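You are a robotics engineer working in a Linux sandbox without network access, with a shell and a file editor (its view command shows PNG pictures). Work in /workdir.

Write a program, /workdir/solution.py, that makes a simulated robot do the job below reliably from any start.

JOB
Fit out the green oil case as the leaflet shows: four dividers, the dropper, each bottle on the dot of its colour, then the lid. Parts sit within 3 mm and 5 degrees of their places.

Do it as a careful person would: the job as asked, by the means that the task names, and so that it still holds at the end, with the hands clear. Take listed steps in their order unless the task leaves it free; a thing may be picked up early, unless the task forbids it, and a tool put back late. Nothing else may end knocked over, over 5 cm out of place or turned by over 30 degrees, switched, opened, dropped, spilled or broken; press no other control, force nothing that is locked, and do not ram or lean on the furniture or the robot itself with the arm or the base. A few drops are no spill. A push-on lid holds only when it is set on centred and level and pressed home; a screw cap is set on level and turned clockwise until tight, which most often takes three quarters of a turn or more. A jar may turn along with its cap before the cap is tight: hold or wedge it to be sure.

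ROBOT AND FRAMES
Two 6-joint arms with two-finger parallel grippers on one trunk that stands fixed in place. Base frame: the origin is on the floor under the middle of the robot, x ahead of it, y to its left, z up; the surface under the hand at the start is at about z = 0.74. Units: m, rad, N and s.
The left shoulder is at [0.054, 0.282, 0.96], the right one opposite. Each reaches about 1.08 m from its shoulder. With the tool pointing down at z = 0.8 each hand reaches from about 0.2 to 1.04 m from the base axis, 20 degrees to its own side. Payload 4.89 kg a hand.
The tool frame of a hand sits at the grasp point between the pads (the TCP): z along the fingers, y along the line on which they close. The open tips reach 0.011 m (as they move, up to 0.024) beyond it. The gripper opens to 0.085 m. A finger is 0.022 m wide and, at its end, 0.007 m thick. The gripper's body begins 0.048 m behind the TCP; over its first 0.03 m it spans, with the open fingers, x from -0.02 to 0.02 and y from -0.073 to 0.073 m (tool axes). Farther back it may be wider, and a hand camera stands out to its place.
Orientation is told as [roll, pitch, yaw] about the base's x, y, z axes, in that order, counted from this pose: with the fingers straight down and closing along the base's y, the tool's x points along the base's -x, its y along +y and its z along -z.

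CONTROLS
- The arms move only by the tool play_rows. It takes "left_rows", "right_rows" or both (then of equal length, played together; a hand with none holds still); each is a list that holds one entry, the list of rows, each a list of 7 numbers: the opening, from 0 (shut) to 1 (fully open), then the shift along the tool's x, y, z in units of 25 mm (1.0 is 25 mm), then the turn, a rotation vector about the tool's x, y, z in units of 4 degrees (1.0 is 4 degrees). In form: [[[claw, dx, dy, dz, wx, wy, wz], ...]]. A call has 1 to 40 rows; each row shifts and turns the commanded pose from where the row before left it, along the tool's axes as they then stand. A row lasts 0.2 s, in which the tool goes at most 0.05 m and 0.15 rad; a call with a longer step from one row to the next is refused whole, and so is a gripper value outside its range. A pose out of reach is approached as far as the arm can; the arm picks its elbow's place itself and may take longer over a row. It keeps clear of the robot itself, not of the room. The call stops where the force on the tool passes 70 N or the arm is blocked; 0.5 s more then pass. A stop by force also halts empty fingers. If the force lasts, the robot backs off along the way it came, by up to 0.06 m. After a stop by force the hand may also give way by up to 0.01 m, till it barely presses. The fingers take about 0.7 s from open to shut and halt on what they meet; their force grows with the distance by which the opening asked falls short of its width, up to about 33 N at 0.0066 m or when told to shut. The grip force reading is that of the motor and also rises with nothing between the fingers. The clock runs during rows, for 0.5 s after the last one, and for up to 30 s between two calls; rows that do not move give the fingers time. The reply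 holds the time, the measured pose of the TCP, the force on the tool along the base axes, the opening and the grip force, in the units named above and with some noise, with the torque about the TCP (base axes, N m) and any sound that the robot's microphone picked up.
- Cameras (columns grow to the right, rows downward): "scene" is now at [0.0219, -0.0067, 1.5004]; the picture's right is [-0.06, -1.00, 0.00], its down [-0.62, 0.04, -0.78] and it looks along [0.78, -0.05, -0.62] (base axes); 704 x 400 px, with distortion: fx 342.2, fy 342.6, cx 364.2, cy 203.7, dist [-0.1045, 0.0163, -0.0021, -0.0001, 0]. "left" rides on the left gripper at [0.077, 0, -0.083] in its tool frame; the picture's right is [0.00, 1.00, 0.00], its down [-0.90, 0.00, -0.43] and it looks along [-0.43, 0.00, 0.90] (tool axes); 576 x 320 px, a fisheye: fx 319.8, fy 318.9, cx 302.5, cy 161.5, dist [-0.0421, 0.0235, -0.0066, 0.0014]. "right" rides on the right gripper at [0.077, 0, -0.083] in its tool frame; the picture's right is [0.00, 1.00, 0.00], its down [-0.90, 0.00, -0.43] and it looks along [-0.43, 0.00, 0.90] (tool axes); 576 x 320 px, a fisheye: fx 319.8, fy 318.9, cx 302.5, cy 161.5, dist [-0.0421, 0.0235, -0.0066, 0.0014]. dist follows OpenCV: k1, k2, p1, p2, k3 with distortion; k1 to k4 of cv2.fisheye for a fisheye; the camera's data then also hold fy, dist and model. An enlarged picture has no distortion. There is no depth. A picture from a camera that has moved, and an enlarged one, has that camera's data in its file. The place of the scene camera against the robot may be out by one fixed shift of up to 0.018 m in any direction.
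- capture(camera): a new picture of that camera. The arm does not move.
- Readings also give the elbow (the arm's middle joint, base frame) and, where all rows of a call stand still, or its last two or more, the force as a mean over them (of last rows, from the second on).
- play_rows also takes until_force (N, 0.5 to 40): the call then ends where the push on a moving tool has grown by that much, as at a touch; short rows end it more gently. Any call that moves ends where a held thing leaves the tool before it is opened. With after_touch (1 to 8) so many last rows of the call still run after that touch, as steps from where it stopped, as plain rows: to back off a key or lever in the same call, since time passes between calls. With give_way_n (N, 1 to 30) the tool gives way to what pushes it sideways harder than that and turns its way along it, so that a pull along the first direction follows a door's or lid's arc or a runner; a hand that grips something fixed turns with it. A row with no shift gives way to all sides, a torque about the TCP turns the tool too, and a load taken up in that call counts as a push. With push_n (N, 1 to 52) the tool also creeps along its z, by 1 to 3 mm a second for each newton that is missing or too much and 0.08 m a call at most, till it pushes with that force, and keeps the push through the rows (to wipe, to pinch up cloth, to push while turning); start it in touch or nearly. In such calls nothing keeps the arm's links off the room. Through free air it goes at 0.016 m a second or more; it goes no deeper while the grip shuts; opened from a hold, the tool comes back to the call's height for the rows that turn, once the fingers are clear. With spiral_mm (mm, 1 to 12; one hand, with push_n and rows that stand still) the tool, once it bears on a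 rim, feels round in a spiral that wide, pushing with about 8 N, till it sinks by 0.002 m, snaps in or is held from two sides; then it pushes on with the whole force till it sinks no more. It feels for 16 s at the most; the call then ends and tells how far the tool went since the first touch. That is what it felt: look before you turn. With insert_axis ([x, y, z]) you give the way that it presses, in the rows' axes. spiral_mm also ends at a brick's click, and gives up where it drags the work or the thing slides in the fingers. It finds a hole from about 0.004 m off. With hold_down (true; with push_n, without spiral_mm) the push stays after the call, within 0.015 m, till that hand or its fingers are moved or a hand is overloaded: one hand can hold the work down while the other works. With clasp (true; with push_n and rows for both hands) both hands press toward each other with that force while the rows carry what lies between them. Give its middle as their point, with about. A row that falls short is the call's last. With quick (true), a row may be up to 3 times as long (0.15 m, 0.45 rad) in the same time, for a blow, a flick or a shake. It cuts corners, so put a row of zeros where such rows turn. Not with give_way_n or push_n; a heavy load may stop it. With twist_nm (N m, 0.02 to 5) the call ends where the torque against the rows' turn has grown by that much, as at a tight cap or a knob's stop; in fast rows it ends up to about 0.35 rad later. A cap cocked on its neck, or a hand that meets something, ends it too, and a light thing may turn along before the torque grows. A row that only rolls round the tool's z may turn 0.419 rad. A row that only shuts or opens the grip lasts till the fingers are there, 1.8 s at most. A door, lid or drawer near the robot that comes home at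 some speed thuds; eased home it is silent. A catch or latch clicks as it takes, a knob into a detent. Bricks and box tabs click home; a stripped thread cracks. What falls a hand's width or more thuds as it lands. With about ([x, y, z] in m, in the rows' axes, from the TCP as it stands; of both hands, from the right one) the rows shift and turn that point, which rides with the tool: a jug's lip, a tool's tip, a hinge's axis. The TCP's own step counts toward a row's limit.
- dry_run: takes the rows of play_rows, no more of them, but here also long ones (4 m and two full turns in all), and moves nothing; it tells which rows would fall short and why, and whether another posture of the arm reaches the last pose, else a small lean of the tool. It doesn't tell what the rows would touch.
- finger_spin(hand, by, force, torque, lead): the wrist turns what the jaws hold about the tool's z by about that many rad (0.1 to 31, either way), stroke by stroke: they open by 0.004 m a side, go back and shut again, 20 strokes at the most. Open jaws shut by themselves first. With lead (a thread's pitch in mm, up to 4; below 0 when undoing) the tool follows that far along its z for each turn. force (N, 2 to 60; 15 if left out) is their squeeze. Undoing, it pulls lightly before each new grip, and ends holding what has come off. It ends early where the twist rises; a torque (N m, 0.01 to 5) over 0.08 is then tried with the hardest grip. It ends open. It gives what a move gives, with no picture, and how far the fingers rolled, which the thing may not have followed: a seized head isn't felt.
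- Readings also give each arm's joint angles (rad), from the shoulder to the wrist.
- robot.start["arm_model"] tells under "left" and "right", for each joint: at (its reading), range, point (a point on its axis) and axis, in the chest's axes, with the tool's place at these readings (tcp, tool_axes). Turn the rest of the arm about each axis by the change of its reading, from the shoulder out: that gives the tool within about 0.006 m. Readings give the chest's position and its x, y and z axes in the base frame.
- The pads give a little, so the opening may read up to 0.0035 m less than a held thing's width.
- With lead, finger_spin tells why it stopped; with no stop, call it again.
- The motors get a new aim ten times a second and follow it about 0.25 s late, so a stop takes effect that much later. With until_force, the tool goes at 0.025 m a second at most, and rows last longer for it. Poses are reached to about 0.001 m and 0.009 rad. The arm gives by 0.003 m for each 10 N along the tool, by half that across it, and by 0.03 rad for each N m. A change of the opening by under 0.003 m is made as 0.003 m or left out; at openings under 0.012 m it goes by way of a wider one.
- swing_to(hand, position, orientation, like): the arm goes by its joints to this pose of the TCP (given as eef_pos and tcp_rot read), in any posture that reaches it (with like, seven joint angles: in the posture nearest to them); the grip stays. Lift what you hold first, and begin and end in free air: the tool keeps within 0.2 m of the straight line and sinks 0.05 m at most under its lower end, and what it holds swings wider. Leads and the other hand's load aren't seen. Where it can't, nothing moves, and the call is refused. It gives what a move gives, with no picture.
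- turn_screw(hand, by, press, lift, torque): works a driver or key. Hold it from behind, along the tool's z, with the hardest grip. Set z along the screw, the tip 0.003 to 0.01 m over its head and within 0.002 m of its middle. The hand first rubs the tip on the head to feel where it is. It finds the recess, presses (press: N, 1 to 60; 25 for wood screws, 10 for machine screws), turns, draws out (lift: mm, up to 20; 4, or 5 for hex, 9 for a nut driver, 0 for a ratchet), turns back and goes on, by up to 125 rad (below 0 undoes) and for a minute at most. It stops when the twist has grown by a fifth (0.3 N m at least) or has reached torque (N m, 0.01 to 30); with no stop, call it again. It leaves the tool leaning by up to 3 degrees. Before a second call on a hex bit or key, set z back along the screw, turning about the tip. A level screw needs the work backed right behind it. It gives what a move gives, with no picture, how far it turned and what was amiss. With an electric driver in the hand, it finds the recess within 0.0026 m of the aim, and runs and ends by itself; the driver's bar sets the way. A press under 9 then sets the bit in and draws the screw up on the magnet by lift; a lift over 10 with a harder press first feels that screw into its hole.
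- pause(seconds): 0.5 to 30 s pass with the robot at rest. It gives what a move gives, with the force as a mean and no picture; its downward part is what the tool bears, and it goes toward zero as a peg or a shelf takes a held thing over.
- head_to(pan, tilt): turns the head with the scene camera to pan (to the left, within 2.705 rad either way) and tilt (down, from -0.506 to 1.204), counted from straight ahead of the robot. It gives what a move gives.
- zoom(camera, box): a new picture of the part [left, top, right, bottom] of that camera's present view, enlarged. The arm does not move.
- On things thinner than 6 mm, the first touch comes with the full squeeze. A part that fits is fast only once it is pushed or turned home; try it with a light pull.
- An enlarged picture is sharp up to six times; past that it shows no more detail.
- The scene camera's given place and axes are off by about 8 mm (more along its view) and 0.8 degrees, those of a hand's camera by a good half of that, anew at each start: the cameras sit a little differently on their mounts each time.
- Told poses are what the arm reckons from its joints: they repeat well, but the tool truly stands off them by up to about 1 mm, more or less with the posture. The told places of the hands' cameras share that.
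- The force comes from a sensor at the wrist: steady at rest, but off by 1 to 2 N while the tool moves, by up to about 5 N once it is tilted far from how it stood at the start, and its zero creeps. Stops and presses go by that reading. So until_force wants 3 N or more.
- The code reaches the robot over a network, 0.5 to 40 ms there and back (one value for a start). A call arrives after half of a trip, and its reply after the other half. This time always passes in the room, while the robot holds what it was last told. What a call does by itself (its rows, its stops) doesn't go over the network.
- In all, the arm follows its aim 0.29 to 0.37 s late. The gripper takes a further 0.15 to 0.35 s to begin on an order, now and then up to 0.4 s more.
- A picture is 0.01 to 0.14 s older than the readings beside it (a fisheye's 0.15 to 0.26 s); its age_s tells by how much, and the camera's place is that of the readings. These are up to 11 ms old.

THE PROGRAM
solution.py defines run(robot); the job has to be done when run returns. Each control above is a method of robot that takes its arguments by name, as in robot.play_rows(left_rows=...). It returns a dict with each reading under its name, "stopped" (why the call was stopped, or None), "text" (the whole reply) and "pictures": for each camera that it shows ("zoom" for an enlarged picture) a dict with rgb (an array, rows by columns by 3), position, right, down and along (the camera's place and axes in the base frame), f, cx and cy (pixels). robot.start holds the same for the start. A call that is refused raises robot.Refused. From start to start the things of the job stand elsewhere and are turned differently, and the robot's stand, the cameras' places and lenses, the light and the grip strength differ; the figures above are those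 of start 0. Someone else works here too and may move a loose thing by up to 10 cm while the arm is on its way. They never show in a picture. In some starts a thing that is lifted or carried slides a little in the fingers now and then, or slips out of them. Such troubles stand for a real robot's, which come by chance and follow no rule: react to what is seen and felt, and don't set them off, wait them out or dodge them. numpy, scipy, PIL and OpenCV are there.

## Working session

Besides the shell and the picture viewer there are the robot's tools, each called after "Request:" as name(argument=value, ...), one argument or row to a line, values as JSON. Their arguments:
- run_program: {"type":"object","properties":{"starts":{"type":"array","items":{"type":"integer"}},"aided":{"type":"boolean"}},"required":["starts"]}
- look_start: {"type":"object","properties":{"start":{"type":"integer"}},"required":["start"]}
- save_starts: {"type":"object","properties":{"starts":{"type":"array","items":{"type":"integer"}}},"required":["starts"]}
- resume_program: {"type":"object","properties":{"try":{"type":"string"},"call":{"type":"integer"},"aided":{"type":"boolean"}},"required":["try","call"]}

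Start 0 reads:
t: 0.0
left_eef_pos: [0.5852, 0.2635, 1.0847]
left_tcp_rot: [0.001, 0.002, -0.002]
left_force: [0.0, 0.0, 0.0]
left_wrist_torque: [0.0, 0.0, 0.0]
left_width: 0.0853
left_grasp_force: 0.0
left_joint angles: [0.044, 0.103, 0.0, 1.609, 1.712, 1.573, 0.042]
left_elbow: [0.1041, 0.4109, 1.383]
right_eef_pos: [0.5163, -0.2165, 1.0595]
right_tcp_rot: [-0.002, 0.0, 0.003]
right_force: [0.0, 0.0, 0.0]
right_wrist_torque: [0.0, 0.0, 0.0]
right_width: 0.0853
right_grasp_force: 0.1
right_joint angles: [0.148, -0.003, 0.0, 1.787, 1.784, 1.573, 0.145]
right_elbow: [0.0581, -0.413, 1.385]
chest position: [0.0001, 0.0001, 0.9599]
chest axes: [[1.0, 0.0, 0.0], [0.0, 1.0, 0.0], [0.0, 0.0, 1.0]]
head pan, tilt: [-0.063, 0.675]
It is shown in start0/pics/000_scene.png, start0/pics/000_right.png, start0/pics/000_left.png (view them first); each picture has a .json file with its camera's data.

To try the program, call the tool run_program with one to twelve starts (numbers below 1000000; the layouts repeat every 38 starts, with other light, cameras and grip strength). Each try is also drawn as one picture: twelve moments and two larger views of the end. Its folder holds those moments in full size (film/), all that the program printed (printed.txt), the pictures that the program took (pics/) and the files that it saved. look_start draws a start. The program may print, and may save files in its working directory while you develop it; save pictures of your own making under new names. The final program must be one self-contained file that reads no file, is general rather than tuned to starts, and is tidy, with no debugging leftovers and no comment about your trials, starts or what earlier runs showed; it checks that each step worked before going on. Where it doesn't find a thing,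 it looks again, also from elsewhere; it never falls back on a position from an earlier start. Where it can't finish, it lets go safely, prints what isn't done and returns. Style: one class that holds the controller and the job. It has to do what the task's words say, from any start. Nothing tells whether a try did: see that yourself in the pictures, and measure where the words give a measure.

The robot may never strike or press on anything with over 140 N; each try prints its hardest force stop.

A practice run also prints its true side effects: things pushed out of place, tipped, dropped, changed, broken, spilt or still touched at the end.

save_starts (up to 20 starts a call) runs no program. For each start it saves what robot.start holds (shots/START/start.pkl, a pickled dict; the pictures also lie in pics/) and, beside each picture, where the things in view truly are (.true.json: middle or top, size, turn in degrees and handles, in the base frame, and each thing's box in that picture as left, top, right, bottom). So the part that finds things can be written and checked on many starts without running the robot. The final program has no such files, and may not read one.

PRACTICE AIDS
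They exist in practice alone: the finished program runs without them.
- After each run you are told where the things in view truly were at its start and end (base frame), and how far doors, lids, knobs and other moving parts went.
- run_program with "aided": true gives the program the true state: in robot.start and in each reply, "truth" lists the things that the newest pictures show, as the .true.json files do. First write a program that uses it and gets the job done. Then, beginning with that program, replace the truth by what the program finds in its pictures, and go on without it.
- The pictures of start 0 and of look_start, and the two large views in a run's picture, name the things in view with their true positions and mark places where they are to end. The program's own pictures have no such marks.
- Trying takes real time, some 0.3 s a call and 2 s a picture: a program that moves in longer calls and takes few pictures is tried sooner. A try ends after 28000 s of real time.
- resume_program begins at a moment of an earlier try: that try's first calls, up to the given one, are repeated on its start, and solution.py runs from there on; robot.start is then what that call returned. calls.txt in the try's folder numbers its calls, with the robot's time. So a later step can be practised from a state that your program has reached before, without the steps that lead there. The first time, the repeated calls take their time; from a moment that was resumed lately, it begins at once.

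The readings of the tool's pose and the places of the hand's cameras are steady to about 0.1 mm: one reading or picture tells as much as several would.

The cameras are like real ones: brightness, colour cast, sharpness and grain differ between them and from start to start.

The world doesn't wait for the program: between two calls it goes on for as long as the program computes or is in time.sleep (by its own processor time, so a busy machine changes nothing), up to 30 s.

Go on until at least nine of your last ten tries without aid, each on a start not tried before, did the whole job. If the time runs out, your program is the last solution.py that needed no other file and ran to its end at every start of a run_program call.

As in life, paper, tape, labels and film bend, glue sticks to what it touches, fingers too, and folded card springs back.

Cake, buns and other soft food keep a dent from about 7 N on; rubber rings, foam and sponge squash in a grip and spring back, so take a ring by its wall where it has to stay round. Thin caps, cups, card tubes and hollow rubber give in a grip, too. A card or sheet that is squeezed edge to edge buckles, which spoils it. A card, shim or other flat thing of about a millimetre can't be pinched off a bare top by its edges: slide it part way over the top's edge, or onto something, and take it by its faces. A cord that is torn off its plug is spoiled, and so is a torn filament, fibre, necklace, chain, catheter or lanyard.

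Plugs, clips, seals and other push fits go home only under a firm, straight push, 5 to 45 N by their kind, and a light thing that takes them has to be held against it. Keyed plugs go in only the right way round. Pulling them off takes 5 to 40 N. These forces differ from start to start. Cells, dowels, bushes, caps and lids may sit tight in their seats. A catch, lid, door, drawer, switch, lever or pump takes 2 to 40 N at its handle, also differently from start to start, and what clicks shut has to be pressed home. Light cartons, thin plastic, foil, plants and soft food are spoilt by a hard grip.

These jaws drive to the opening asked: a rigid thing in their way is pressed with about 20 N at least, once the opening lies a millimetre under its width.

```bash
cd /workdir; ls -laR . | head -50; cat start0/pics/*.json; nproc; free -g; python3 -c "import cv2, numpy, scipy; print(cv2.__version__, numpy.__version__, scipy.__version__)"
```

```text
.:
total 16
drwxr-xr-x  4 agent agent 4096 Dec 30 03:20 .
drwxr-xr-x 22 root  root  4096 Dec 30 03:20 ..
drwxr-xr-x  2 agent agent 4096 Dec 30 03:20 pics
drwxr-xr-x  3 agent agent 4096 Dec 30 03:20 start0

./pics:
total 8
drwxr-xr-x 2 agent agent 4096 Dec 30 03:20 .
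drwxr-xr-x 4 agent agent 4096 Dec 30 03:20 ..

./start0:
total 12
drwxr-xr-x 3 agent agent 4096 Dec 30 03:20 .
drwxr-xr-x 4 agent agent 4096 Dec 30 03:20 ..
drwxr-xr-x 2 agent agent 4096 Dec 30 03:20 pics

./start0/pics:
total 1012
drwxr-xr-x 2 agent agent   4096 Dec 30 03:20 .
drwxr-xr-x 3 agent agent   4096 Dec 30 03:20 ..
-rw-r--r-- 1 agent agent    271 Jan  1  1970 000_left.json
-rw-r--r-- 1 agent agent 299530 Jan  1  1970 000_left.png
-rw-r--r-- 1 agent agent    272 Jan  1  1970 000_right.json
-rw-r--r-- 1 agent agent 299840 Jan  1  1970 000_right.png
-rw-r--r-- 1 agent agent    280 Jan  1  1970 000_scene.json
-rw-r--r-- 1 agent agent 406957 Jan  1  1970 000_scene.png
{"position": [0.5083, 0.2644, 1.1665], "right": [0.0015, 1.0, 0.0014], "down": [0.9033, -0.002, 0.4291], "along": [0.4291, 0.0005, -0.9033], "f": 319.8, "cx": 302.5, "cy": 161.5, "fy": 318.9, "dist": [-0.0421, 0.0235, -0.0066, 0.0014], "model": "fisheye", "age_s": 0.208}{"position": [0.4398, -0.2165, 1.1425], "right": [-0.0036, 1.0, -0.0014], "down": [0.9033, 0.0039, 0.429], "along": [0.429, 0.0003, -0.9033], "f": 319.8, "cx": 302.5, "cy": 161.5, "fy": 318.9, "dist": [-0.0421, 0.0235, -0.0066, 0.0014], "model": "fisheye", "age_s": 0.159}{"position": [0.0219, -0.0067, 1.5004], "right": [-0.0621, -0.9981, 0.0], "down": [-0.6237, 0.0388, -0.7807], "along": [0.7792, -0.0485, -0.6249], "f": 342.2, "cx": 364.2, "cy": 203.7, "fy": 342.6, "dist": [-0.1045, 0.0163, -0.0021, -0.0001, 0], "model": "radial", "age_s": 0.111}2
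               total        used        free      shared  buff/cache   available
Mem:               3           0           3           0           0           3
Swap:              0           0           0
4.12.0 2.3.5 1.16.1
```

View /workdir/start0/pics/000_scene.png

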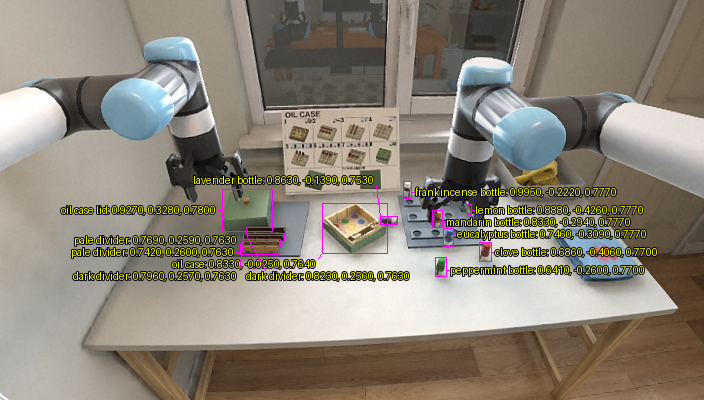

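View /workdir/start0/pics/000_right.png

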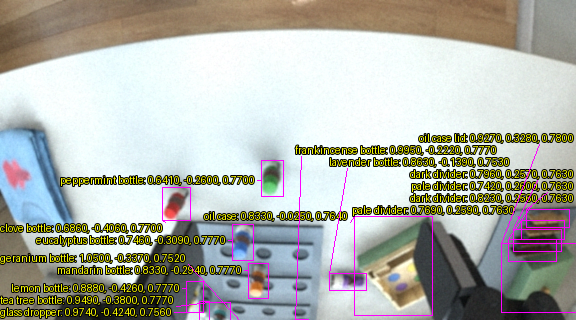

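View /workdir/start0/pics/000_left.png

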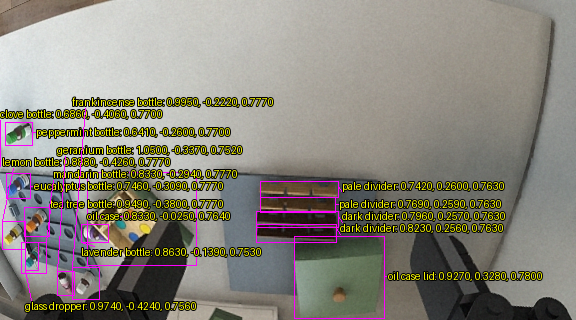

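Request:
save_starts(
  starts=[0,1,2,3,4,5,6,7,8,9,10,11,12,13,14,15,16,17,18,19],
)

```text
shots/0: start.pkl, pics/000_scene.true.json, pics/000_right.true.json, pics/000_left.true.json
shots/1: start.pkl, pics/000_scene.true.json, pics/000_right.true.json, pics/000_left.true.json
shots/2: start.pkl, pics/000_scene.true.json, pics/000_right.true.json, pics/000_left.true.json
shots/3: start.pkl, pics/000_scene.true.json, pics/000_right.true.json, pics/000_left.true.json
shots/4: start.pkl, pics/000_scene.true.json, pics/000_right.true.json, pics/000_left.true.json
shots/5: start.pkl, pics/000_scene.true.json, pics/000_right.true.json, pics/000_left.true.json
shots/6: start.pkl, pics/000_scene.true.json, pics/000_right.true.json, pics/000_left.true.json
shots/7: start.pkl, pics/000_scene.true.json, pics/000_right.true.json, pics/000_left.true.json
shots/8: start.pkl, pics/000_scene.true.json, pics/000_right.true.json, pics/000_left.true.json
shots/9: start.pkl, pics/000_scene.true.json, pics/000_right.true.json, pics/000_left.true.json
shots/10: start.pkl, pics/000_scene.true.json, pics/000_right.true.json, pics/000_left.true.json
shots/11: start.pkl, pics/000_scene.true.json, pics/000_right.true.json, pics/000_left.true.json
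shots/12: start.pkl, pics/000_scene.true.json, pics/000_right.true.json, pics/000_left.true.json
shots/13: start.pkl, pics/000_scene.true.json, pics/000_right.true.json, pics/000_left.true.json
shots/14: start.pkl, pics/000_scene.true.json, pics/000_right.true.json, pics/000_left.true.json
shots/15: start.pkl, pics/000_scene.true.json, pics/000_right.true.json, pics/000_left.true.json
shots/16: start.pkl, pics/000_scene.true.json, pics/000_right.true.json, pics/000_left.true.json
shots/17: start.pkl, pics/000_scene.true.json, pics/000_right.true.json, pics/000_left.true.json
shots/18: start.pkl, pics/000_scene.true.json, pics/000_right.true.json, pics/000_left.true.json
shots/19: start.pkl, pics/000_scene.true.json, pics/000_right.true.json, pics/000_left.true.json
```

```bash
cd /workdir; ls -R shots/0; cat shots/0/pics/000_scene.true.json; echo; cat shots/0/pics/000_right.true.json; python3 -c "
import pickle
d=pickle.load(open('shots/0/start.pkl','rb'))
for k,v in d.items():
    if k!='pictures': print(k,':',v)
for k,v in d['pictures'].items():
    print(k,{a:(b if a!='rgb' else b.shape) for a,b in v.items()})
"
```

```text
shots/0:
pics
start.pkl

shots/0/pics:
000_left.json
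000_left.png
000_left.true.json
000_right.json
000_right.png
000_right.true.json
000_scene.json
000_scene.png
000_scene.true.json
{"time_s": 0.0, "things": [{"name": "oil case", "centre": [0.833, -0.025, 0.764], "size": [0.153, 0.141, 0.048], "yaw": -144.0, "tilt": 0, "foot_top_z": [0.74, 0.788], "box": [322, 203, 387, 253]}, {"name": "pale divider", "centre": [0.769, 0.259, 0.763], "size": [0.11, 0.003, 0.03], "yaw": -93.0, "tilt": 0, "foot_top_z": [0.748, 0.778], "box": [243, 239, 280, 247]}, {"name": "dark divider", "centre": [0.823, 0.256, 0.763], "size": [0.122, 0.003, 0.03], "yaw": -93.0, "tilt": 0, "foot_top_z": [0.748, 0.778], "box": [246, 227, 285, 235]}, {"name": "pale divider", "centre": [0.742, 0.26, 0.763], "size": [0.11, 0.003, 0.03], "yaw": -93.0, "tilt": 0, "foot_top_z": [0.748, 0.778], "box": [240, 245, 279, 254]}, {"name": "dark divider", "centre": [0.796, 0.257, 0.763], "size": [0.122, 0.003, 0.03], "yaw": -93.0, "tilt": 0, "foot_top_z": [0.748, 0.778], "box": [243, 233, 284, 241]}, {"name": "glass dropper", "centre": [0.974, -0.424, 0.756], "size": [0.016, 0.092, 0.016], "yaw": 79.0, "tilt": 9, "foot_top_z": [0.747, 0.765]}, {"name": "lavender bottle", "centre": [0.863, -0.139, 0.753], "size": [0.025, 0.025, 0.059], "yaw": -6.0, "tilt": 90, "foot_top_z": [0.738, 0.767], "box": [380, 216, 397, 224]}, {"name": "eucalyptus bottle", "centre": [0.746, -0.309, 0.777], "size": [0.025, 0.025, 0.059], "yaw": -171.0, "tilt": 0, "foot_top_z": [0.748, 0.807], "box": [443, 228, 453, 246]}, {"name": "tea tree bottle", "centre": [0.949, -0.38, 0.777], "size": [0.025, 0.025, 0.059], "yaw": -113.0, "tilt": 0, "foot_top_z": [0.748, 0.807]}, {"name": "peppermint bottle", "centre": [0.641, -0.26, 0.77], "size": [0.025, 0.025, 0.059], "yaw": 43.0, "tilt": 0, "foot_top_z":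 [0.74, 0.799], "box": [435, 257, 446, 276]}, {"name": "lemon bottle", "centre": [0.888, -0.426, 0.777], "size": [0.025, 0.025, 0.059], "yaw": -40.0, "tilt": 0, "foot_top_z": [0.748, 0.807], "box": [467, 204, 471, 214]}, {"name": "mandarin bottle", "centre": [0.833, -0.294, 0.777], "size": [0.025, 0.025, 0.059], "yaw": 139.0, "tilt": 0, "foot_top_z": [0.748, 0.807], "box": [432, 210, 442, 227]}, {"name": "clove bottle", "centre": [0.686, -0.406, 0.77], "size": [0.025, 0.025, 0.059], "yaw": 13.0, "tilt": 0, "foot_top_z": [0.74, 0.799], "box": [479, 242, 491, 261]}, {"name": "geranium bottle", "centre": [1.05, -0.337, 0.752], "size": [0.025, 0.025, 0.059], "yaw": 86.0, "tilt": 90, "foot_top_z": [0.735, 0.77]}, {"name": "frankincense bottle", "centre": [0.995, -0.222, 0.777], "size": [0.025, 0.025, 0.059], "yaw": 122.0, "tilt": 0, "foot_top_z": [0.748, 0.807], "box": [403, 181, 411, 198]}, {"name": "oil case lid", "centre": [0.927, 0.328, 0.78], "size": [0.153, 0.141, 0.065], "yaw": -176.0, "tilt": 0, "foot_top_z": [0.748, 0.813], "box": [222, 189, 272, 231]}]}
{"time_s": 0.0, "things": [{"name": "oil case", "centre": [0.833, -0.025, 0.764], "size": [0.153, 0.141, 0.048], "yaw": -144.0, "tilt": 0, "foot_top_z": [0.74, 0.788], "box": [354, 216, 432, 315]}, {"name": "pale divider", "centre": [0.769, 0.259, 0.763], "size": [0.11, 0.003, 0.03], "yaw": -93.0, "tilt": 0, "foot_top_z": [0.748, 0.778], "box": [521, 220, 564, 239]}, {"name": "dark divider", "centre": [0.823, 0.256, 0.763], "size": [0.122, 0.003, 0.03], "yaw": -93.0, "tilt": 0, "foot_top_z": [0.748, 0.778], "box": [508, 239, 556, 261]}, {"name": "pale divider", "centre": [0.742, 0.26, 0.763], "size": [0.11, 0.003, 0.03], "yaw": -93.0, "tilt": 0, "foot_top_z": [0.748, 0.778], "box": [526, 209, 569, 227]}, {"name": "dark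 divider", "centre": [0.796, 0.257, 0.763], "size": [0.122, 0.003, 0.03], "yaw": -93.0, "tilt": 0, "foot_top_z": [0.748, 0.778], "box": [513, 229, 561, 251]}, {"name": "glass dropper", "centre": [0.974, -0.424, 0.756], "size": [0.016, 0.092, 0.016], "yaw": 79.0, "tilt": 9, "foot_top_z": [0.747, 0.765], "box": [199, 301, 209, 327]}, {"name": "lavender bottle", "centre": [0.863, -0.139, 0.753], "size": [0.025, 0.025, 0.059], "yaw": -6.0, "tilt": 90, "foot_top_z": [0.738, 0.767], "box": [329, 273, 366, 290]}, {"name": "eucalyptus bottle", "centre": [0.746, -0.309, 0.777], "size": [0.025, 0.025, 0.059], "yaw": -171.0, "tilt": 0, "foot_top_z": [0.748, 0.807], "box": [232, 224, 253, 260]}, {"name": "tea tree bottle", "centre": [0.949, -0.38, 0.777], "size": [0.025, 0.025, 0.059], "yaw": -113.0, "tilt": 0, "foot_top_z": [0.748, 0.807], "box": [209, 302, 230, 333]}, {"name": "peppermint bottle", "centre": [0.641, -0.26, 0.77], "size": [0.025, 0.025, 0.059], "yaw": 43.0, "tilt": 0, "foot_top_z": [0.74, 0.799], "box": [261, 160, 283, 196]}, {"name": "lemon bottle", "centre": [0.888, -0.426, 0.777], "size": [0.025, 0.025, 0.059], "yaw": -40.0, "tilt": 0, "foot_top_z": [0.748, 0.807], "box": [186, 281, 203, 312]}, {"name": "mandarin bottle", "centre": [0.833, -0.294, 0.777], "size": [0.025, 0.025, 0.059], "yaw": 139.0, "tilt": 0, "foot_top_z": [0.748, 0.807], "box": [248, 263, 268, 298]}, {"name": "clove bottle", "centre": [0.686, -0.406, 0.77], "size": [0.025, 0.025, 0.059], "yaw": 13.0, "tilt": 0, "foot_top_z": [0.74, 0.799], "box": [162, 187, 190, 220]}, {"name": "geranium bottle", "centre": [1.05, -0.337, 0.752], "size": [0.025, 0.025, 0.059], "yaw": 86.0, "tilt": 90, "foot_top_z": [0.735, 0.77], "box": [242, 323, 256, 345]}, {"name": "frankincense bottle", "centre": [0.995, -0.222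, 0.777], "size": [0.025, 0.025, 0.059], "yaw": 122.0, "tilt": 0, "foot_top_z": [0.748, 0.807], "box": [295, 319, 308, 348]}, {"name": "oil case lid", "centre": [0.927, 0.328, 0.78], "size": [0.153, 0.141, 0.065], "yaw": -176.0, "tilt": 0, "foot_top_z": [0.748, 0.813], "box": [501, 243, 577, 312]}]}stopped : None
text : t: 0.0
left_eef_pos: [0.5852, 0.2635, 1.0847]
left_tcp_rot: [0.001, 0.002, -0.002]
left_force: [0.0, 0.0, 0.0]
left_wrist_torque: [0.0, 0.0, 0.0]
left_width: 0.0853
left_grasp_force: 0.0
left_joint angles: [0.044, 0.103, 0.0, 1.609, 1.712, 1.573, 0.042]
left_elbow: [0.1041, 0.4109, 1.383]
right_eef_pos: [0.5163, -0.2165, 1.0595]
right_tcp_rot: [-0.002, 0.0, 0.003]
right_force: [0.0, 0.0, 0.0]
right_wrist_torque: [0.0, 0.0, 0.0]
right_width: 0.0853
right_grasp_force: 0.1
right_joint angles: [0.148, -0.003, 0.0, 1.787, 1.784, 1.573, 0.145]
right_elbow: [0.0581, -0.413, 1.385]
chest position: [0.0001, 0.0001, 0.9599]
chest axes: [[1.0, 0.0, 0.0], [0.0, 1.0, 0.0], [0.0, 0.0, 1.0]]
head pan, tilt: [-0.063, 0.675]
t : 0.0
left_eef_pos : [0.5852, 0.2635, 1.0847]
left_tcp_rot : [0.001, 0.002, -0.002]
left_force : [0.0, 0.0, 0.0]
left_wrist_torque : [0.0, 0.0, 0.0]
left_width : 0.0853
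left_grasp_force : 0.0
left_joint angles : [0.044, 0.103, 0.0, 1.609, 1.712, 1.573, 0.042]
left_elbow : [0.1041, 0.4109, 1.383]
right_eef_pos : [0.5163, -0.2165, 1.0595]
right_tcp_rot : [-0.002, 0.0, 0.003]
right_force : [0.0, 0.0, 0.0]
right_wrist_torque : [0.0, 0.0, 0.0]
right_width : 0.0853
right_grasp_force : 0.1
right_joint angles : [0.148, -0.003, 0.0, 1.787, 1.784, 1.573, 0.145]
right_elbow : [0.0581, -0.413, 1.385]
chest position : [0.0001, 0.0001, 0.9599]
chest axes : [[1.0, 0.0, 0.0], [0.0, 1.0, 0.0], [0.0, 0.0, 1.0]]
head pan, tilt : [-0.063, 0.675]
arm_model : {'left': {'at': [0.04328, 0.10385, 0.0, 1.61007, 1.71287, 1.57237, 0.04171], 'range': [[-2.96706, 2.96706], [-1.65806, 1.95477], [0.0, 0.0], [0.03491, 2.86234], [-1.15192, 4.76475], [-2.96706, 2.96706], [-3.05433, 3.05433]], 'point': [[0.06, 0.42, 0.0], [0.054, 0.2821, 0.0], [0.054, 0.2821, 0.0], [0.1037, 0.4111, 0.4227], [0.4913, 0.3943, 0.3668], [0.4858, 0.2674, 0.3668], [0.5857, 0.2632, 0.2667]], 'axis': [[0.0, 0.0, -1.0], [0.0433, 0.9991, 0.0], [0.0, 0.0, 0.0], [0.0433, 0.9991, 0.0], [-0.0433, -0.9991, 0.0], [0.9991, -0.0433, -0.001], [0.0009, -0.0016, 1.0]], 'slides': [False, False, False, False, False, False, False], 'tcp': [0.5855, 0.2635, 0.1247], 'tool_axes': [[-1.0, 0.0016, 0.0009], [0.0016, 1.0, 0.0016], [-0.0009, 0.0016, -1.0]]}, 'right': {'at': [0.14853, -0.00314, 0.0, 1.78792, 1.7839, 1.57202, 0.14521], 'range': [[-2.96706, 2.96706], [-1.65806, 1.95477], [0.0, 0.0], [0.03491, 2.86234], [-1.15192, 4.76475], [-2.96706, 2.96706], [-3.05433, 3.05433]], 'point': [[0.06, -0.42, 0.0], [0.0396, -0.2835, 0.0], [0.0396, -0.2835, 0.0], [0.0577, -0.4133, 0.425], [0.4365, -0.3566, 0.3417], [0.4177, -0.231, 0.3417], [0.5165, -0.2163, 0.2416]], 'axis': [[0.0, 0.0, 1.0], [-0.148, 0.989, 0.0], [0.0, 0.0, 0.0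], [-0.148, 0.989, 0.0], [0.148, -0.989, 0.0], [-0.989, -0.148, 0.0009], [-0.0007, -0.0014, -1.0]], 'slides': [False, False, False, False, False, False, False], 'tcp': [0.5164, -0.2165, 0.0996], 'tool_axes': [[-1.0, -0.0034, 0.0007], [-0.0034, 1.0, -0.0014], [-0.0007, -0.0014, -1.0]]}}
scene {'position': array([ 0.0219, -0.0067,  1.5004]), 'right': array([-0.0621, -0.9981,  0.    ]), 'down': array([-0.6237,  0.0388, -0.7807]), 'along': array([ 0.7792, -0.0485, -0.6249]), 'f': 342.2, 'cx': 364.2, 'cy': 203.7, 'fy': 342.6, 'dist': array([-1.045e-01,  1.630e-02, -2.100e-03, -1.000e-04,  0.000e+00]), 'model': 'radial', 'age_s': 0.111, 'rgb': (400, 704, 3)}
right {'position': array([ 0.4398, -0.2165,  1.1425]), 'right': array([-0.0036,  1.    , -0.0014]), 'down': array([0.9033, 0.0039, 0.429 ]), 'along': array([ 4.290e-01,  3.000e-04, -9.033e-01]), 'f': 319.8, 'cx': 302.5, 'cy': 161.5, 'fy': 318.9, 'dist': array([-0.0421,  0.0235, -0.0066,  0.0014]), 'model': 'fisheye', 'age_s': 0.159, 'rgb': (320, 576, 3)}
left {'position': array([0.5083, 0.2644, 1.1665]), 'right': array([0.0015, 1.    , 0.0014]), 'down': array([ 0.9033, -0.002 ,  0.4291]), 'along': array([ 4.291e-01,  5.000e-04, -9.033e-01]), 'f': 319.8, 'cx': 302.5, 'cy': 161.5, 'fy': 318.9, 'dist': array([-0.0421,  0.0235, -0.0066,  0.0014]), 'model': 'fisheye', 'age_s': 0.208, 'rgb': (320, 576, 3)}
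```

Request:
save_starts(
  starts=[20,21,22,23,24,25,26,27,28,29,30,31,32,33,34,35,36,37],
)

```text
shots/20: start.pkl, pics/000_scene.true.json, pics/000_right.true.json, pics/000_left.true.json
shots/21: start.pkl, pics/000_scene.true.json, pics/000_right.true.json, pics/000_left.true.json
shots/22: start.pkl, pics/000_scene.true.json, pics/000_right.true.json, pics/000_left.true.json
shots/23: start.pkl, pics/000_scene.true.json, pics/000_right.true.json, pics/000_left.true.json
shots/24: start.pkl, pics/000_scene.true.json, pics/000_right.true.json, pics/000_left.true.json
shots/25: start.pkl, pics/000_scene.true.json, pics/000_right.true.json, pics/000_left.true.json
shots/26: start.pkl, pics/000_scene.true.json, pics/000_right.true.json, pics/000_left.true.json
shots/27: start.pkl, pics/000_scene.true.json, pics/000_right.true.json, pics/000_left.true.json
shots/28: start.pkl, pics/000_scene.true.json, pics/000_right.true.json, pics/000_left.true.json
shots/29: start.pkl, pics/000_scene.true.json, pics/000_right.true.json, pics/000_left.true.json
shots/30: start.pkl, pics/000_scene.true.json, pics/000_right.true.json, pics/000_left.true.json
shots/31: start.pkl, pics/000_scene.true.json, pics/000_right.true.json, pics/000_left.true.json
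shots/32: start.pkl, pics/000_scene.true.json, pics/000_right.true.json, pics/000_left.true.json
shots/33: start.pkl, pics/000_scene.true.json, pics/000_right.true.json, pics/000_left.true.json
shots/34: start.pkl, pics/000_scene.true.json, pics/000_right.true.json, pics/000_left.true.json
shots/35: start.pkl, pics/000_scene.true.json, pics/000_right.true.json, pics/000_left.true.json
shots/36: start.pkl, pics/000_scene.true.json, pics/000_right.true.json, pics/000_left.true.json
shots/37: start.pkl, pics/000_scene.true.json, pics/000_right.true.json, pics/000_left.true.json
```

```bash
cd /workdir; mkdir -p dev view; cat > dev/truths.py <<'E'
import json,glob,sys
def truth(s):
    th={}
    for c in ['scene','left','right']:
        for t in json.load(open(f'/workdir/shots/{s}/pics/000_{c}.true.json'))['things']:
            th[(t['name'],tuple(t['centre']))]=t
    return list(th.values())
if __name__=='__main__':
  for s in map(int,sys.argv[1:]):
    print('---',s)
    for t in sorted(truth(s),key=lambda t:t['name'][::-1]):
        print(f"  {t['name']:22s}",t['centre'],t['size'],t['yaw'],t['tilt'],t['foot_top_z'], {k:v for k,v in t.items() if k not in('name','centre','size','yaw','tilt','foot_top_z','box')})
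E
python3 dev/truths.py 1 2 3 4 5 6
python3 -c "
from PIL import Image
for k in range(0,38,6):
    W=Image.new('RGB',(1408,1200))
    for i in range(6):
        if k+i<38: W.paste(Image.open(f'shots/{k+i}/pics/000_scene.png'),((i%2)*704,(i//2)*400))
    W.save(f'view/sc{k}.png')
"
```

```text
--- 1
  oil case lid           [0.886, 0.269, 0.78] [0.153, 0.141, 0.065] 90.0 0 [0.748, 0.813] {}
  tea tree bottle        [0.942, -0.432, 0.777] [0.025, 0.025, 0.059] -79.0 0 [0.748, 0.807] {}
  frankincense bottle    [0.893, -0.408, 0.777] [0.025, 0.025, 0.059] 95.0 0 [0.748, 0.807] {}
  clove bottle           [0.708, -0.171, 0.752] [0.025, 0.025, 0.059] 180.0 90 [0.738, 0.767] {}
  geranium bottle        [0.848, -0.372, 0.777] [0.025, 0.025, 0.059] -44.0 0 [0.748, 0.807] {}
  mandarin bottle        [0.848, -0.292, 0.777] [0.025, 0.025, 0.059] 72.0 0 [0.748, 0.807] {}
  lemon bottle           [0.895, -0.186, 0.77] [0.025, 0.025, 0.059] 116.0 0 [0.74, 0.799] {}
  lavender bottle        [0.96, -0.237, 0.77] [0.025, 0.025, 0.059] 173.0 0 [0.74, 0.799] {}
  eucalyptus bottle      [0.609, -0.253, 0.77] [0.025, 0.025, 0.059] -112.0 0 [0.74, 0.799] {}
  peppermint bottle      [0.691, -0.383, 0.777] [0.025, 0.025, 0.059] -154.0 0 [0.748, 0.807] {}
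  oil case               [0.814, -0.043, 0.764] [0.153, 0.141, 0.048] 91.0 0 [0.74, 0.788] {}
  pale divider           [0.727, 0.199, 0.763] [0.11, 0.003, 0.03] -94.0 0 [0.748, 0.778] {}
  pale divider           [0.7, 0.201, 0.763] [0.11, 0.003, 0.03] -94.0 0 [0.748, 0.778] {}
  dark divider           [0.781, 0.195, 0.763] [0.122, 0.003, 0.03] -94.0 0 [0.748, 0.778] {}
  dark divider           [0.754, 0.197, 0.763] [0.122, 0.003, 0.03] -94.0 0 [0.748, 0.778] {}
  glass dropper          [0.961, -0.35, 0.748] [0.016, 0.092, 0.016] 6.0 99 [0.739, 0.757] {}
--- 2
  oil case lid           [0.905, 0.44, 0.779] [0.153, 0.141, 0.065] -111.0 4 [0.74, 0.819] {}
  tea tree bottle        [0.9, -0.046, 0.752] [0.025, 0.025, 0.059] -1.0 90 [0.735, 0.77] {}
  frankincense bottle    [0.852, -0.262, 0.777] [0.025, 0.025, 0.059] 67.0 0 [0.748, 0.807] {}
  clove bottle           [0.604, -0.205, 0.77] [0.025, 0.025, 0.059] -8.0 0 [0.74, 0.799] {}
  geranium bottle        [0.933, -0.338, 0.777] [0.025, 0.025, 0.059] -113.0 0 [0.748, 0.807] {}
  mandarin bottle        [0.859, -0.155, 0.777] [0.025, 0.025, 0.059] -100.0 0 [0.748, 0.807] {}
  lemon bottle           [0.866, -0.353, 0.77] [0.025, 0.025, 0.059] 61.0 0 [0.74, 0.799] {}
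  lavender bottle        [0.934, -0.213, 0.777] [0.025, 0.025, 0.059] -120.0 0 [0.748, 0.807] {}
  eucalyptus bottle      [0.665, -0.307, 0.77] [0.025, 0.025, 0.059] 30.0 0 [0.74, 0.799] {}
  peppermint bottle      [0.737, -0.05, 0.752] [0.025, 0.025, 0.059] 179.0 90 [0.738, 0.767] {}
  oil case               [0.868, 0.096, 0.764] [0.153, 0.141, 0.048] 174.0 0 [0.74, 0.788] {}
  pale divider           [0.72, 0.393, 0.763] [0.11, 0.003, 0.03] -99.0 0 [0.748, 0.778] {}
  pale divider           [0.694, 0.397, 0.763] [0.11, 0.003, 0.03] -99.0 0 [0.748, 0.778] {}
  dark divider           [0.774, 0.384, 0.763] [0.122, 0.003, 0.03] -99.0 0 [0.748, 0.778] {}
  dark divider           [0.747, 0.388, 0.763] [0.122, 0.003, 0.03] -99.0 0 [0.748, 0.778] {}
  glass dropper          [0.815, -0.315, 0.762] [0.016, 0.092, 0.016] -90.0 0 [0.754, 0.77] {}
--- 3
  oil case lid           [0.934, 0.274, 0.78] [0.153, 0.141, 0.065] -93.0 0 [0.748, 0.813] {}
  tea tree bottle        [0.91, -0.154, 0.752] [0.025, 0.025, 0.059] -179.0 90 [0.735, 0.77] {}
  frankincense bottle    [0.992, -0.315, 0.753] [0.025, 0.025, 0.059] -90.0 90 [0.735, 0.77] {}
  clove bottle           [0.582, -0.218, 0.77] [0.025, 0.025, 0.059] 63.0 0 [0.74, 0.799] {}
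  geranium bottle        [0.852, -0.186, 0.77] [0.025, 0.025, 0.059] -68.0 0 [0.74, 0.799] {}
  mandarin bottle        [0.928, -0.283, 0.777] [0.025, 0.025, 0.059] -57.0 0 [0.748, 0.807] {}
  lemon bottle           [0.938, -0.439, 0.777] [0.025, 0.025, 0.059] -115.0 0 [0.748, 0.807] {}
  lavender bottle        [0.793, -0.17, 0.752] [0.025, 0.025, 0.059] 0.0 90 [0.738, 0.767] {}
  eucalyptus bottle      [0.692, -0.241, 0.777] [0.025, 0.025, 0.059] 121.0 0 [0.748, 0.807] {}
  peppermint bottle      [0.738, -0.454, 0.77] [0.025, 0.025, 0.059] -163.0 0 [0.74, 0.799] {}
  oil case               [0.785, -0.039, 0.764] [0.153, 0.141, 0.048] 114.0 0 [0.74, 0.788] {}
  pale divider           [0.739, 0.247, 0.763] [0.11, 0.003, 0.03] -90.0 0 [0.748, 0.778] {}
  pale divider           [0.712, 0.247, 0.763] [0.11, 0.003, 0.03] -90.0 0 [0.748, 0.778] {}
  dark divider           [0.793, 0.247, 0.763] [0.122, 0.003, 0.03] -90.0 0 [0.748, 0.778] {}
  dark divider           [0.766, 0.247, 0.763] [0.122, 0.003, 0.03] -90.0 0 [0.748, 0.778] {}
  glass dropper          [0.822, -0.325, 0.764] [0.016, 0.092, 0.016] -23.0 9 [0.755, 0.773] {}
--- 4
  oil case lid           [1.002, 0.323, 0.78] [0.153, 0.141, 0.065] -142.0 4 [0.74, 0.819] {}
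  tea tree bottle        [0.887, -0.167, 0.767] [0.025, 0.025, 0.059] 46.0 50 [0.735, 0.8] {}
  frankincense bottle    [1.009, -0.417, 0.77] [0.025, 0.025, 0.059] -103.0 0 [0.74, 0.799] {}
  clove bottle           [0.627, -0.292, 0.77] [0.025, 0.025, 0.059] -124.0 0 [0.74, 0.799] {}
  geranium bottle        [0.831, -0.284, 0.777] [0.025, 0.025, 0.059] 99.0 0 [0.748, 0.807] {}
  mandarin bottle        [0.82, -0.358, 0.777] [0.025, 0.025, 0.059] 100.0 0 [0.748, 0.807] {}
  lemon bottle           [0.979, -0.351, 0.777] [0.025, 0.025, 0.059] 151.0 0 [0.748, 0.807] {}
  lavender bottle        [0.831, -0.228, 0.777] [0.025, 0.025, 0.059] -104.0 0 [0.748, 0.807] {}
  eucalyptus bottle      [0.678, -0.332, 0.77] [0.025, 0.025, 0.059] 169.0 0 [0.74, 0.799] {}
  peppermint bottle      [0.653, -0.189, 0.77] [0.025, 0.025, 0.059] -148.0 0 [0.74, 0.799] {}
  oil case               [0.885, -0.074, 0.764] [0.153, 0.141, 0.048] -175.0 0 [0.74, 0.788] {}
  pale divider           [0.786, 0.272, 0.763] [0.11, 0.003, 0.03] -91.0 0 [0.748, 0.778] {}
  pale divider           [0.759, 0.273, 0.763] [0.11, 0.003, 0.03] -91.0 0 [0.748, 0.778] {}
  dark divider           [0.84, 0.271, 0.763] [0.122, 0.003, 0.03] -91.0 0 [0.748, 0.778] {}
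  dark divider           [0.813, 0.272, 0.763] [0.122, 0.003, 0.03] -91.0 0 [0.748, 0.778] {}
  glass dropper          [0.865, -0.415, 0.762] [0.016, 0.092, 0.016] -90.0 0 [0.754, 0.77] {}
--- 5
  oil case lid           [0.905, 0.342, 0.78] [0.153, 0.141, 0.065] -151.0 4 [0.74, 0.819] {}
  tea tree bottle        [0.926, -0.42, 0.752] [0.025, 0.025, 0.059] 179.0 90 [0.735, 0.77] {}
  frankincense bottle    [0.939, -0.258, 0.777] [0.025, 0.025, 0.059] 6.0 0 [0.748, 0.807] {}
  clove bottle           [0.694, -0.303, 0.777] [0.025, 0.025, 0.059] -12.0 0 [0.748, 0.807] {}
  geranium bottle        [0.774, -0.196, 0.777] [0.025, 0.025, 0.059] -167.0 0 [0.748, 0.807] {}
  mandarin bottle        [0.996, -0.331, 0.752] [0.025, 0.025, 0.059] -89.0 90 [0.735, 0.77] {}
  lemon bottle           [0.858, -0.164, 0.777] [0.025, 0.025, 0.059] 128.0 0 [0.748, 0.807] {}
  lavender bottle        [0.848, -0.305, 0.777] [0.025, 0.025, 0.059] -119.0 0 [0.748, 0.807] {}
  eucalyptus bottle      [0.705, -0.37, 0.777] [0.025, 0.025, 0.059] -105.0 0 [0.748, 0.807] {}
  peppermint bottle      [0.611, -0.229, 0.77] [0.025, 0.025, 0.059] 113.0 0 [0.74, 0.799] {}
  oil case               [0.863, 0.016, 0.764] [0.153, 0.141, 0.048] 171.0 0 [0.74, 0.788] {}
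  pale divider           [0.726, 0.263, 0.763] [0.11, 0.003, 0.03] -91.0 0 [0.748, 0.778] {}
  pale divider           [0.699, 0.263, 0.763] [0.11, 0.003, 0.03] -91.0 0 [0.748, 0.778] {}
  dark divider           [0.78, 0.262, 0.763] [0.122, 0.003, 0.03] -91.0 0 [0.748, 0.778] {}
  dark divider           [0.753, 0.263, 0.763] [0.122, 0.003, 0.03] -91.0 0 [0.748, 0.778] {}
  glass dropper          [0.818, -0.148, 0.757] [0.016, 0.092, 0.016] 178.0 22 [0.733, 0.781] {}
--- 6
  oil case lid           [0.884, 0.234, 0.78] [0.153, 0.141, 0.065] 178.0 0 [0.748, 0.813] {}
  tea tree bottle        [0.856, -0.212, 0.752] [0.025, 0.025, 0.059] 147.0 90 [0.738, 0.767] {}
  frankincense bottle    [0.821, -0.503, 0.77] [0.025, 0.025, 0.059] 155.0 0 [0.74, 0.799] {}
  clove bottle           [0.697, -0.334, 0.777] [0.025, 0.025, 0.059] 48.0 0 [0.748, 0.807] {}
  geranium bottle        [0.812, -0.44, 0.777] [0.025, 0.025, 0.059] 147.0 0 [0.748, 0.807] {}
  mandarin bottle        [0.925, -0.459, 0.777] [0.025, 0.025, 0.059] -155.0 0 [0.748, 0.807] {}
  lemon bottle           [0.852, -0.34, 0.777] [0.025, 0.025, 0.059] 2.0 0 [0.748, 0.807] {}
  lavender bottle        [0.99, -0.361, 0.753] [0.025, 0.025, 0.059] -93.0 90 [0.735, 0.77] {}
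  eucalyptus bottle      [0.632, -0.432, 0.752] [0.025, 0.025, 0.059] 88.0 90 [0.735, 0.77] {}
  peppermint bottle      [0.637, -0.293, 0.77] [0.025, 0.025, 0.059] -96.0 0 [0.74, 0.799] {}
  oil case               [0.802, -0.113, 0.764] [0.153, 0.141, 0.048] 146.0 0 [0.74, 0.788] {}
  pale divider           [0.72, 0.248, 0.763] [0.11, 0.003, 0.03] -95.0 0 [0.748, 0.778] {}
  pale divider           [0.693, 0.25, 0.763] [0.11, 0.003, 0.03] -95.0 0 [0.748, 0.778] {}
  dark divider           [0.774, 0.243, 0.763] [0.122, 0.003, 0.03] -95.0 0 [0.748, 0.778] {}
  dark divider           [0.747, 0.245, 0.763] [0.122, 0.003, 0.03] -95.0 0 [0.748, 0.778] {}
  glass dropper          [0.732, -0.473, 0.756] [0.016, 0.092, 0.016] -32.0 63 [0.745, 0.767] {}
```

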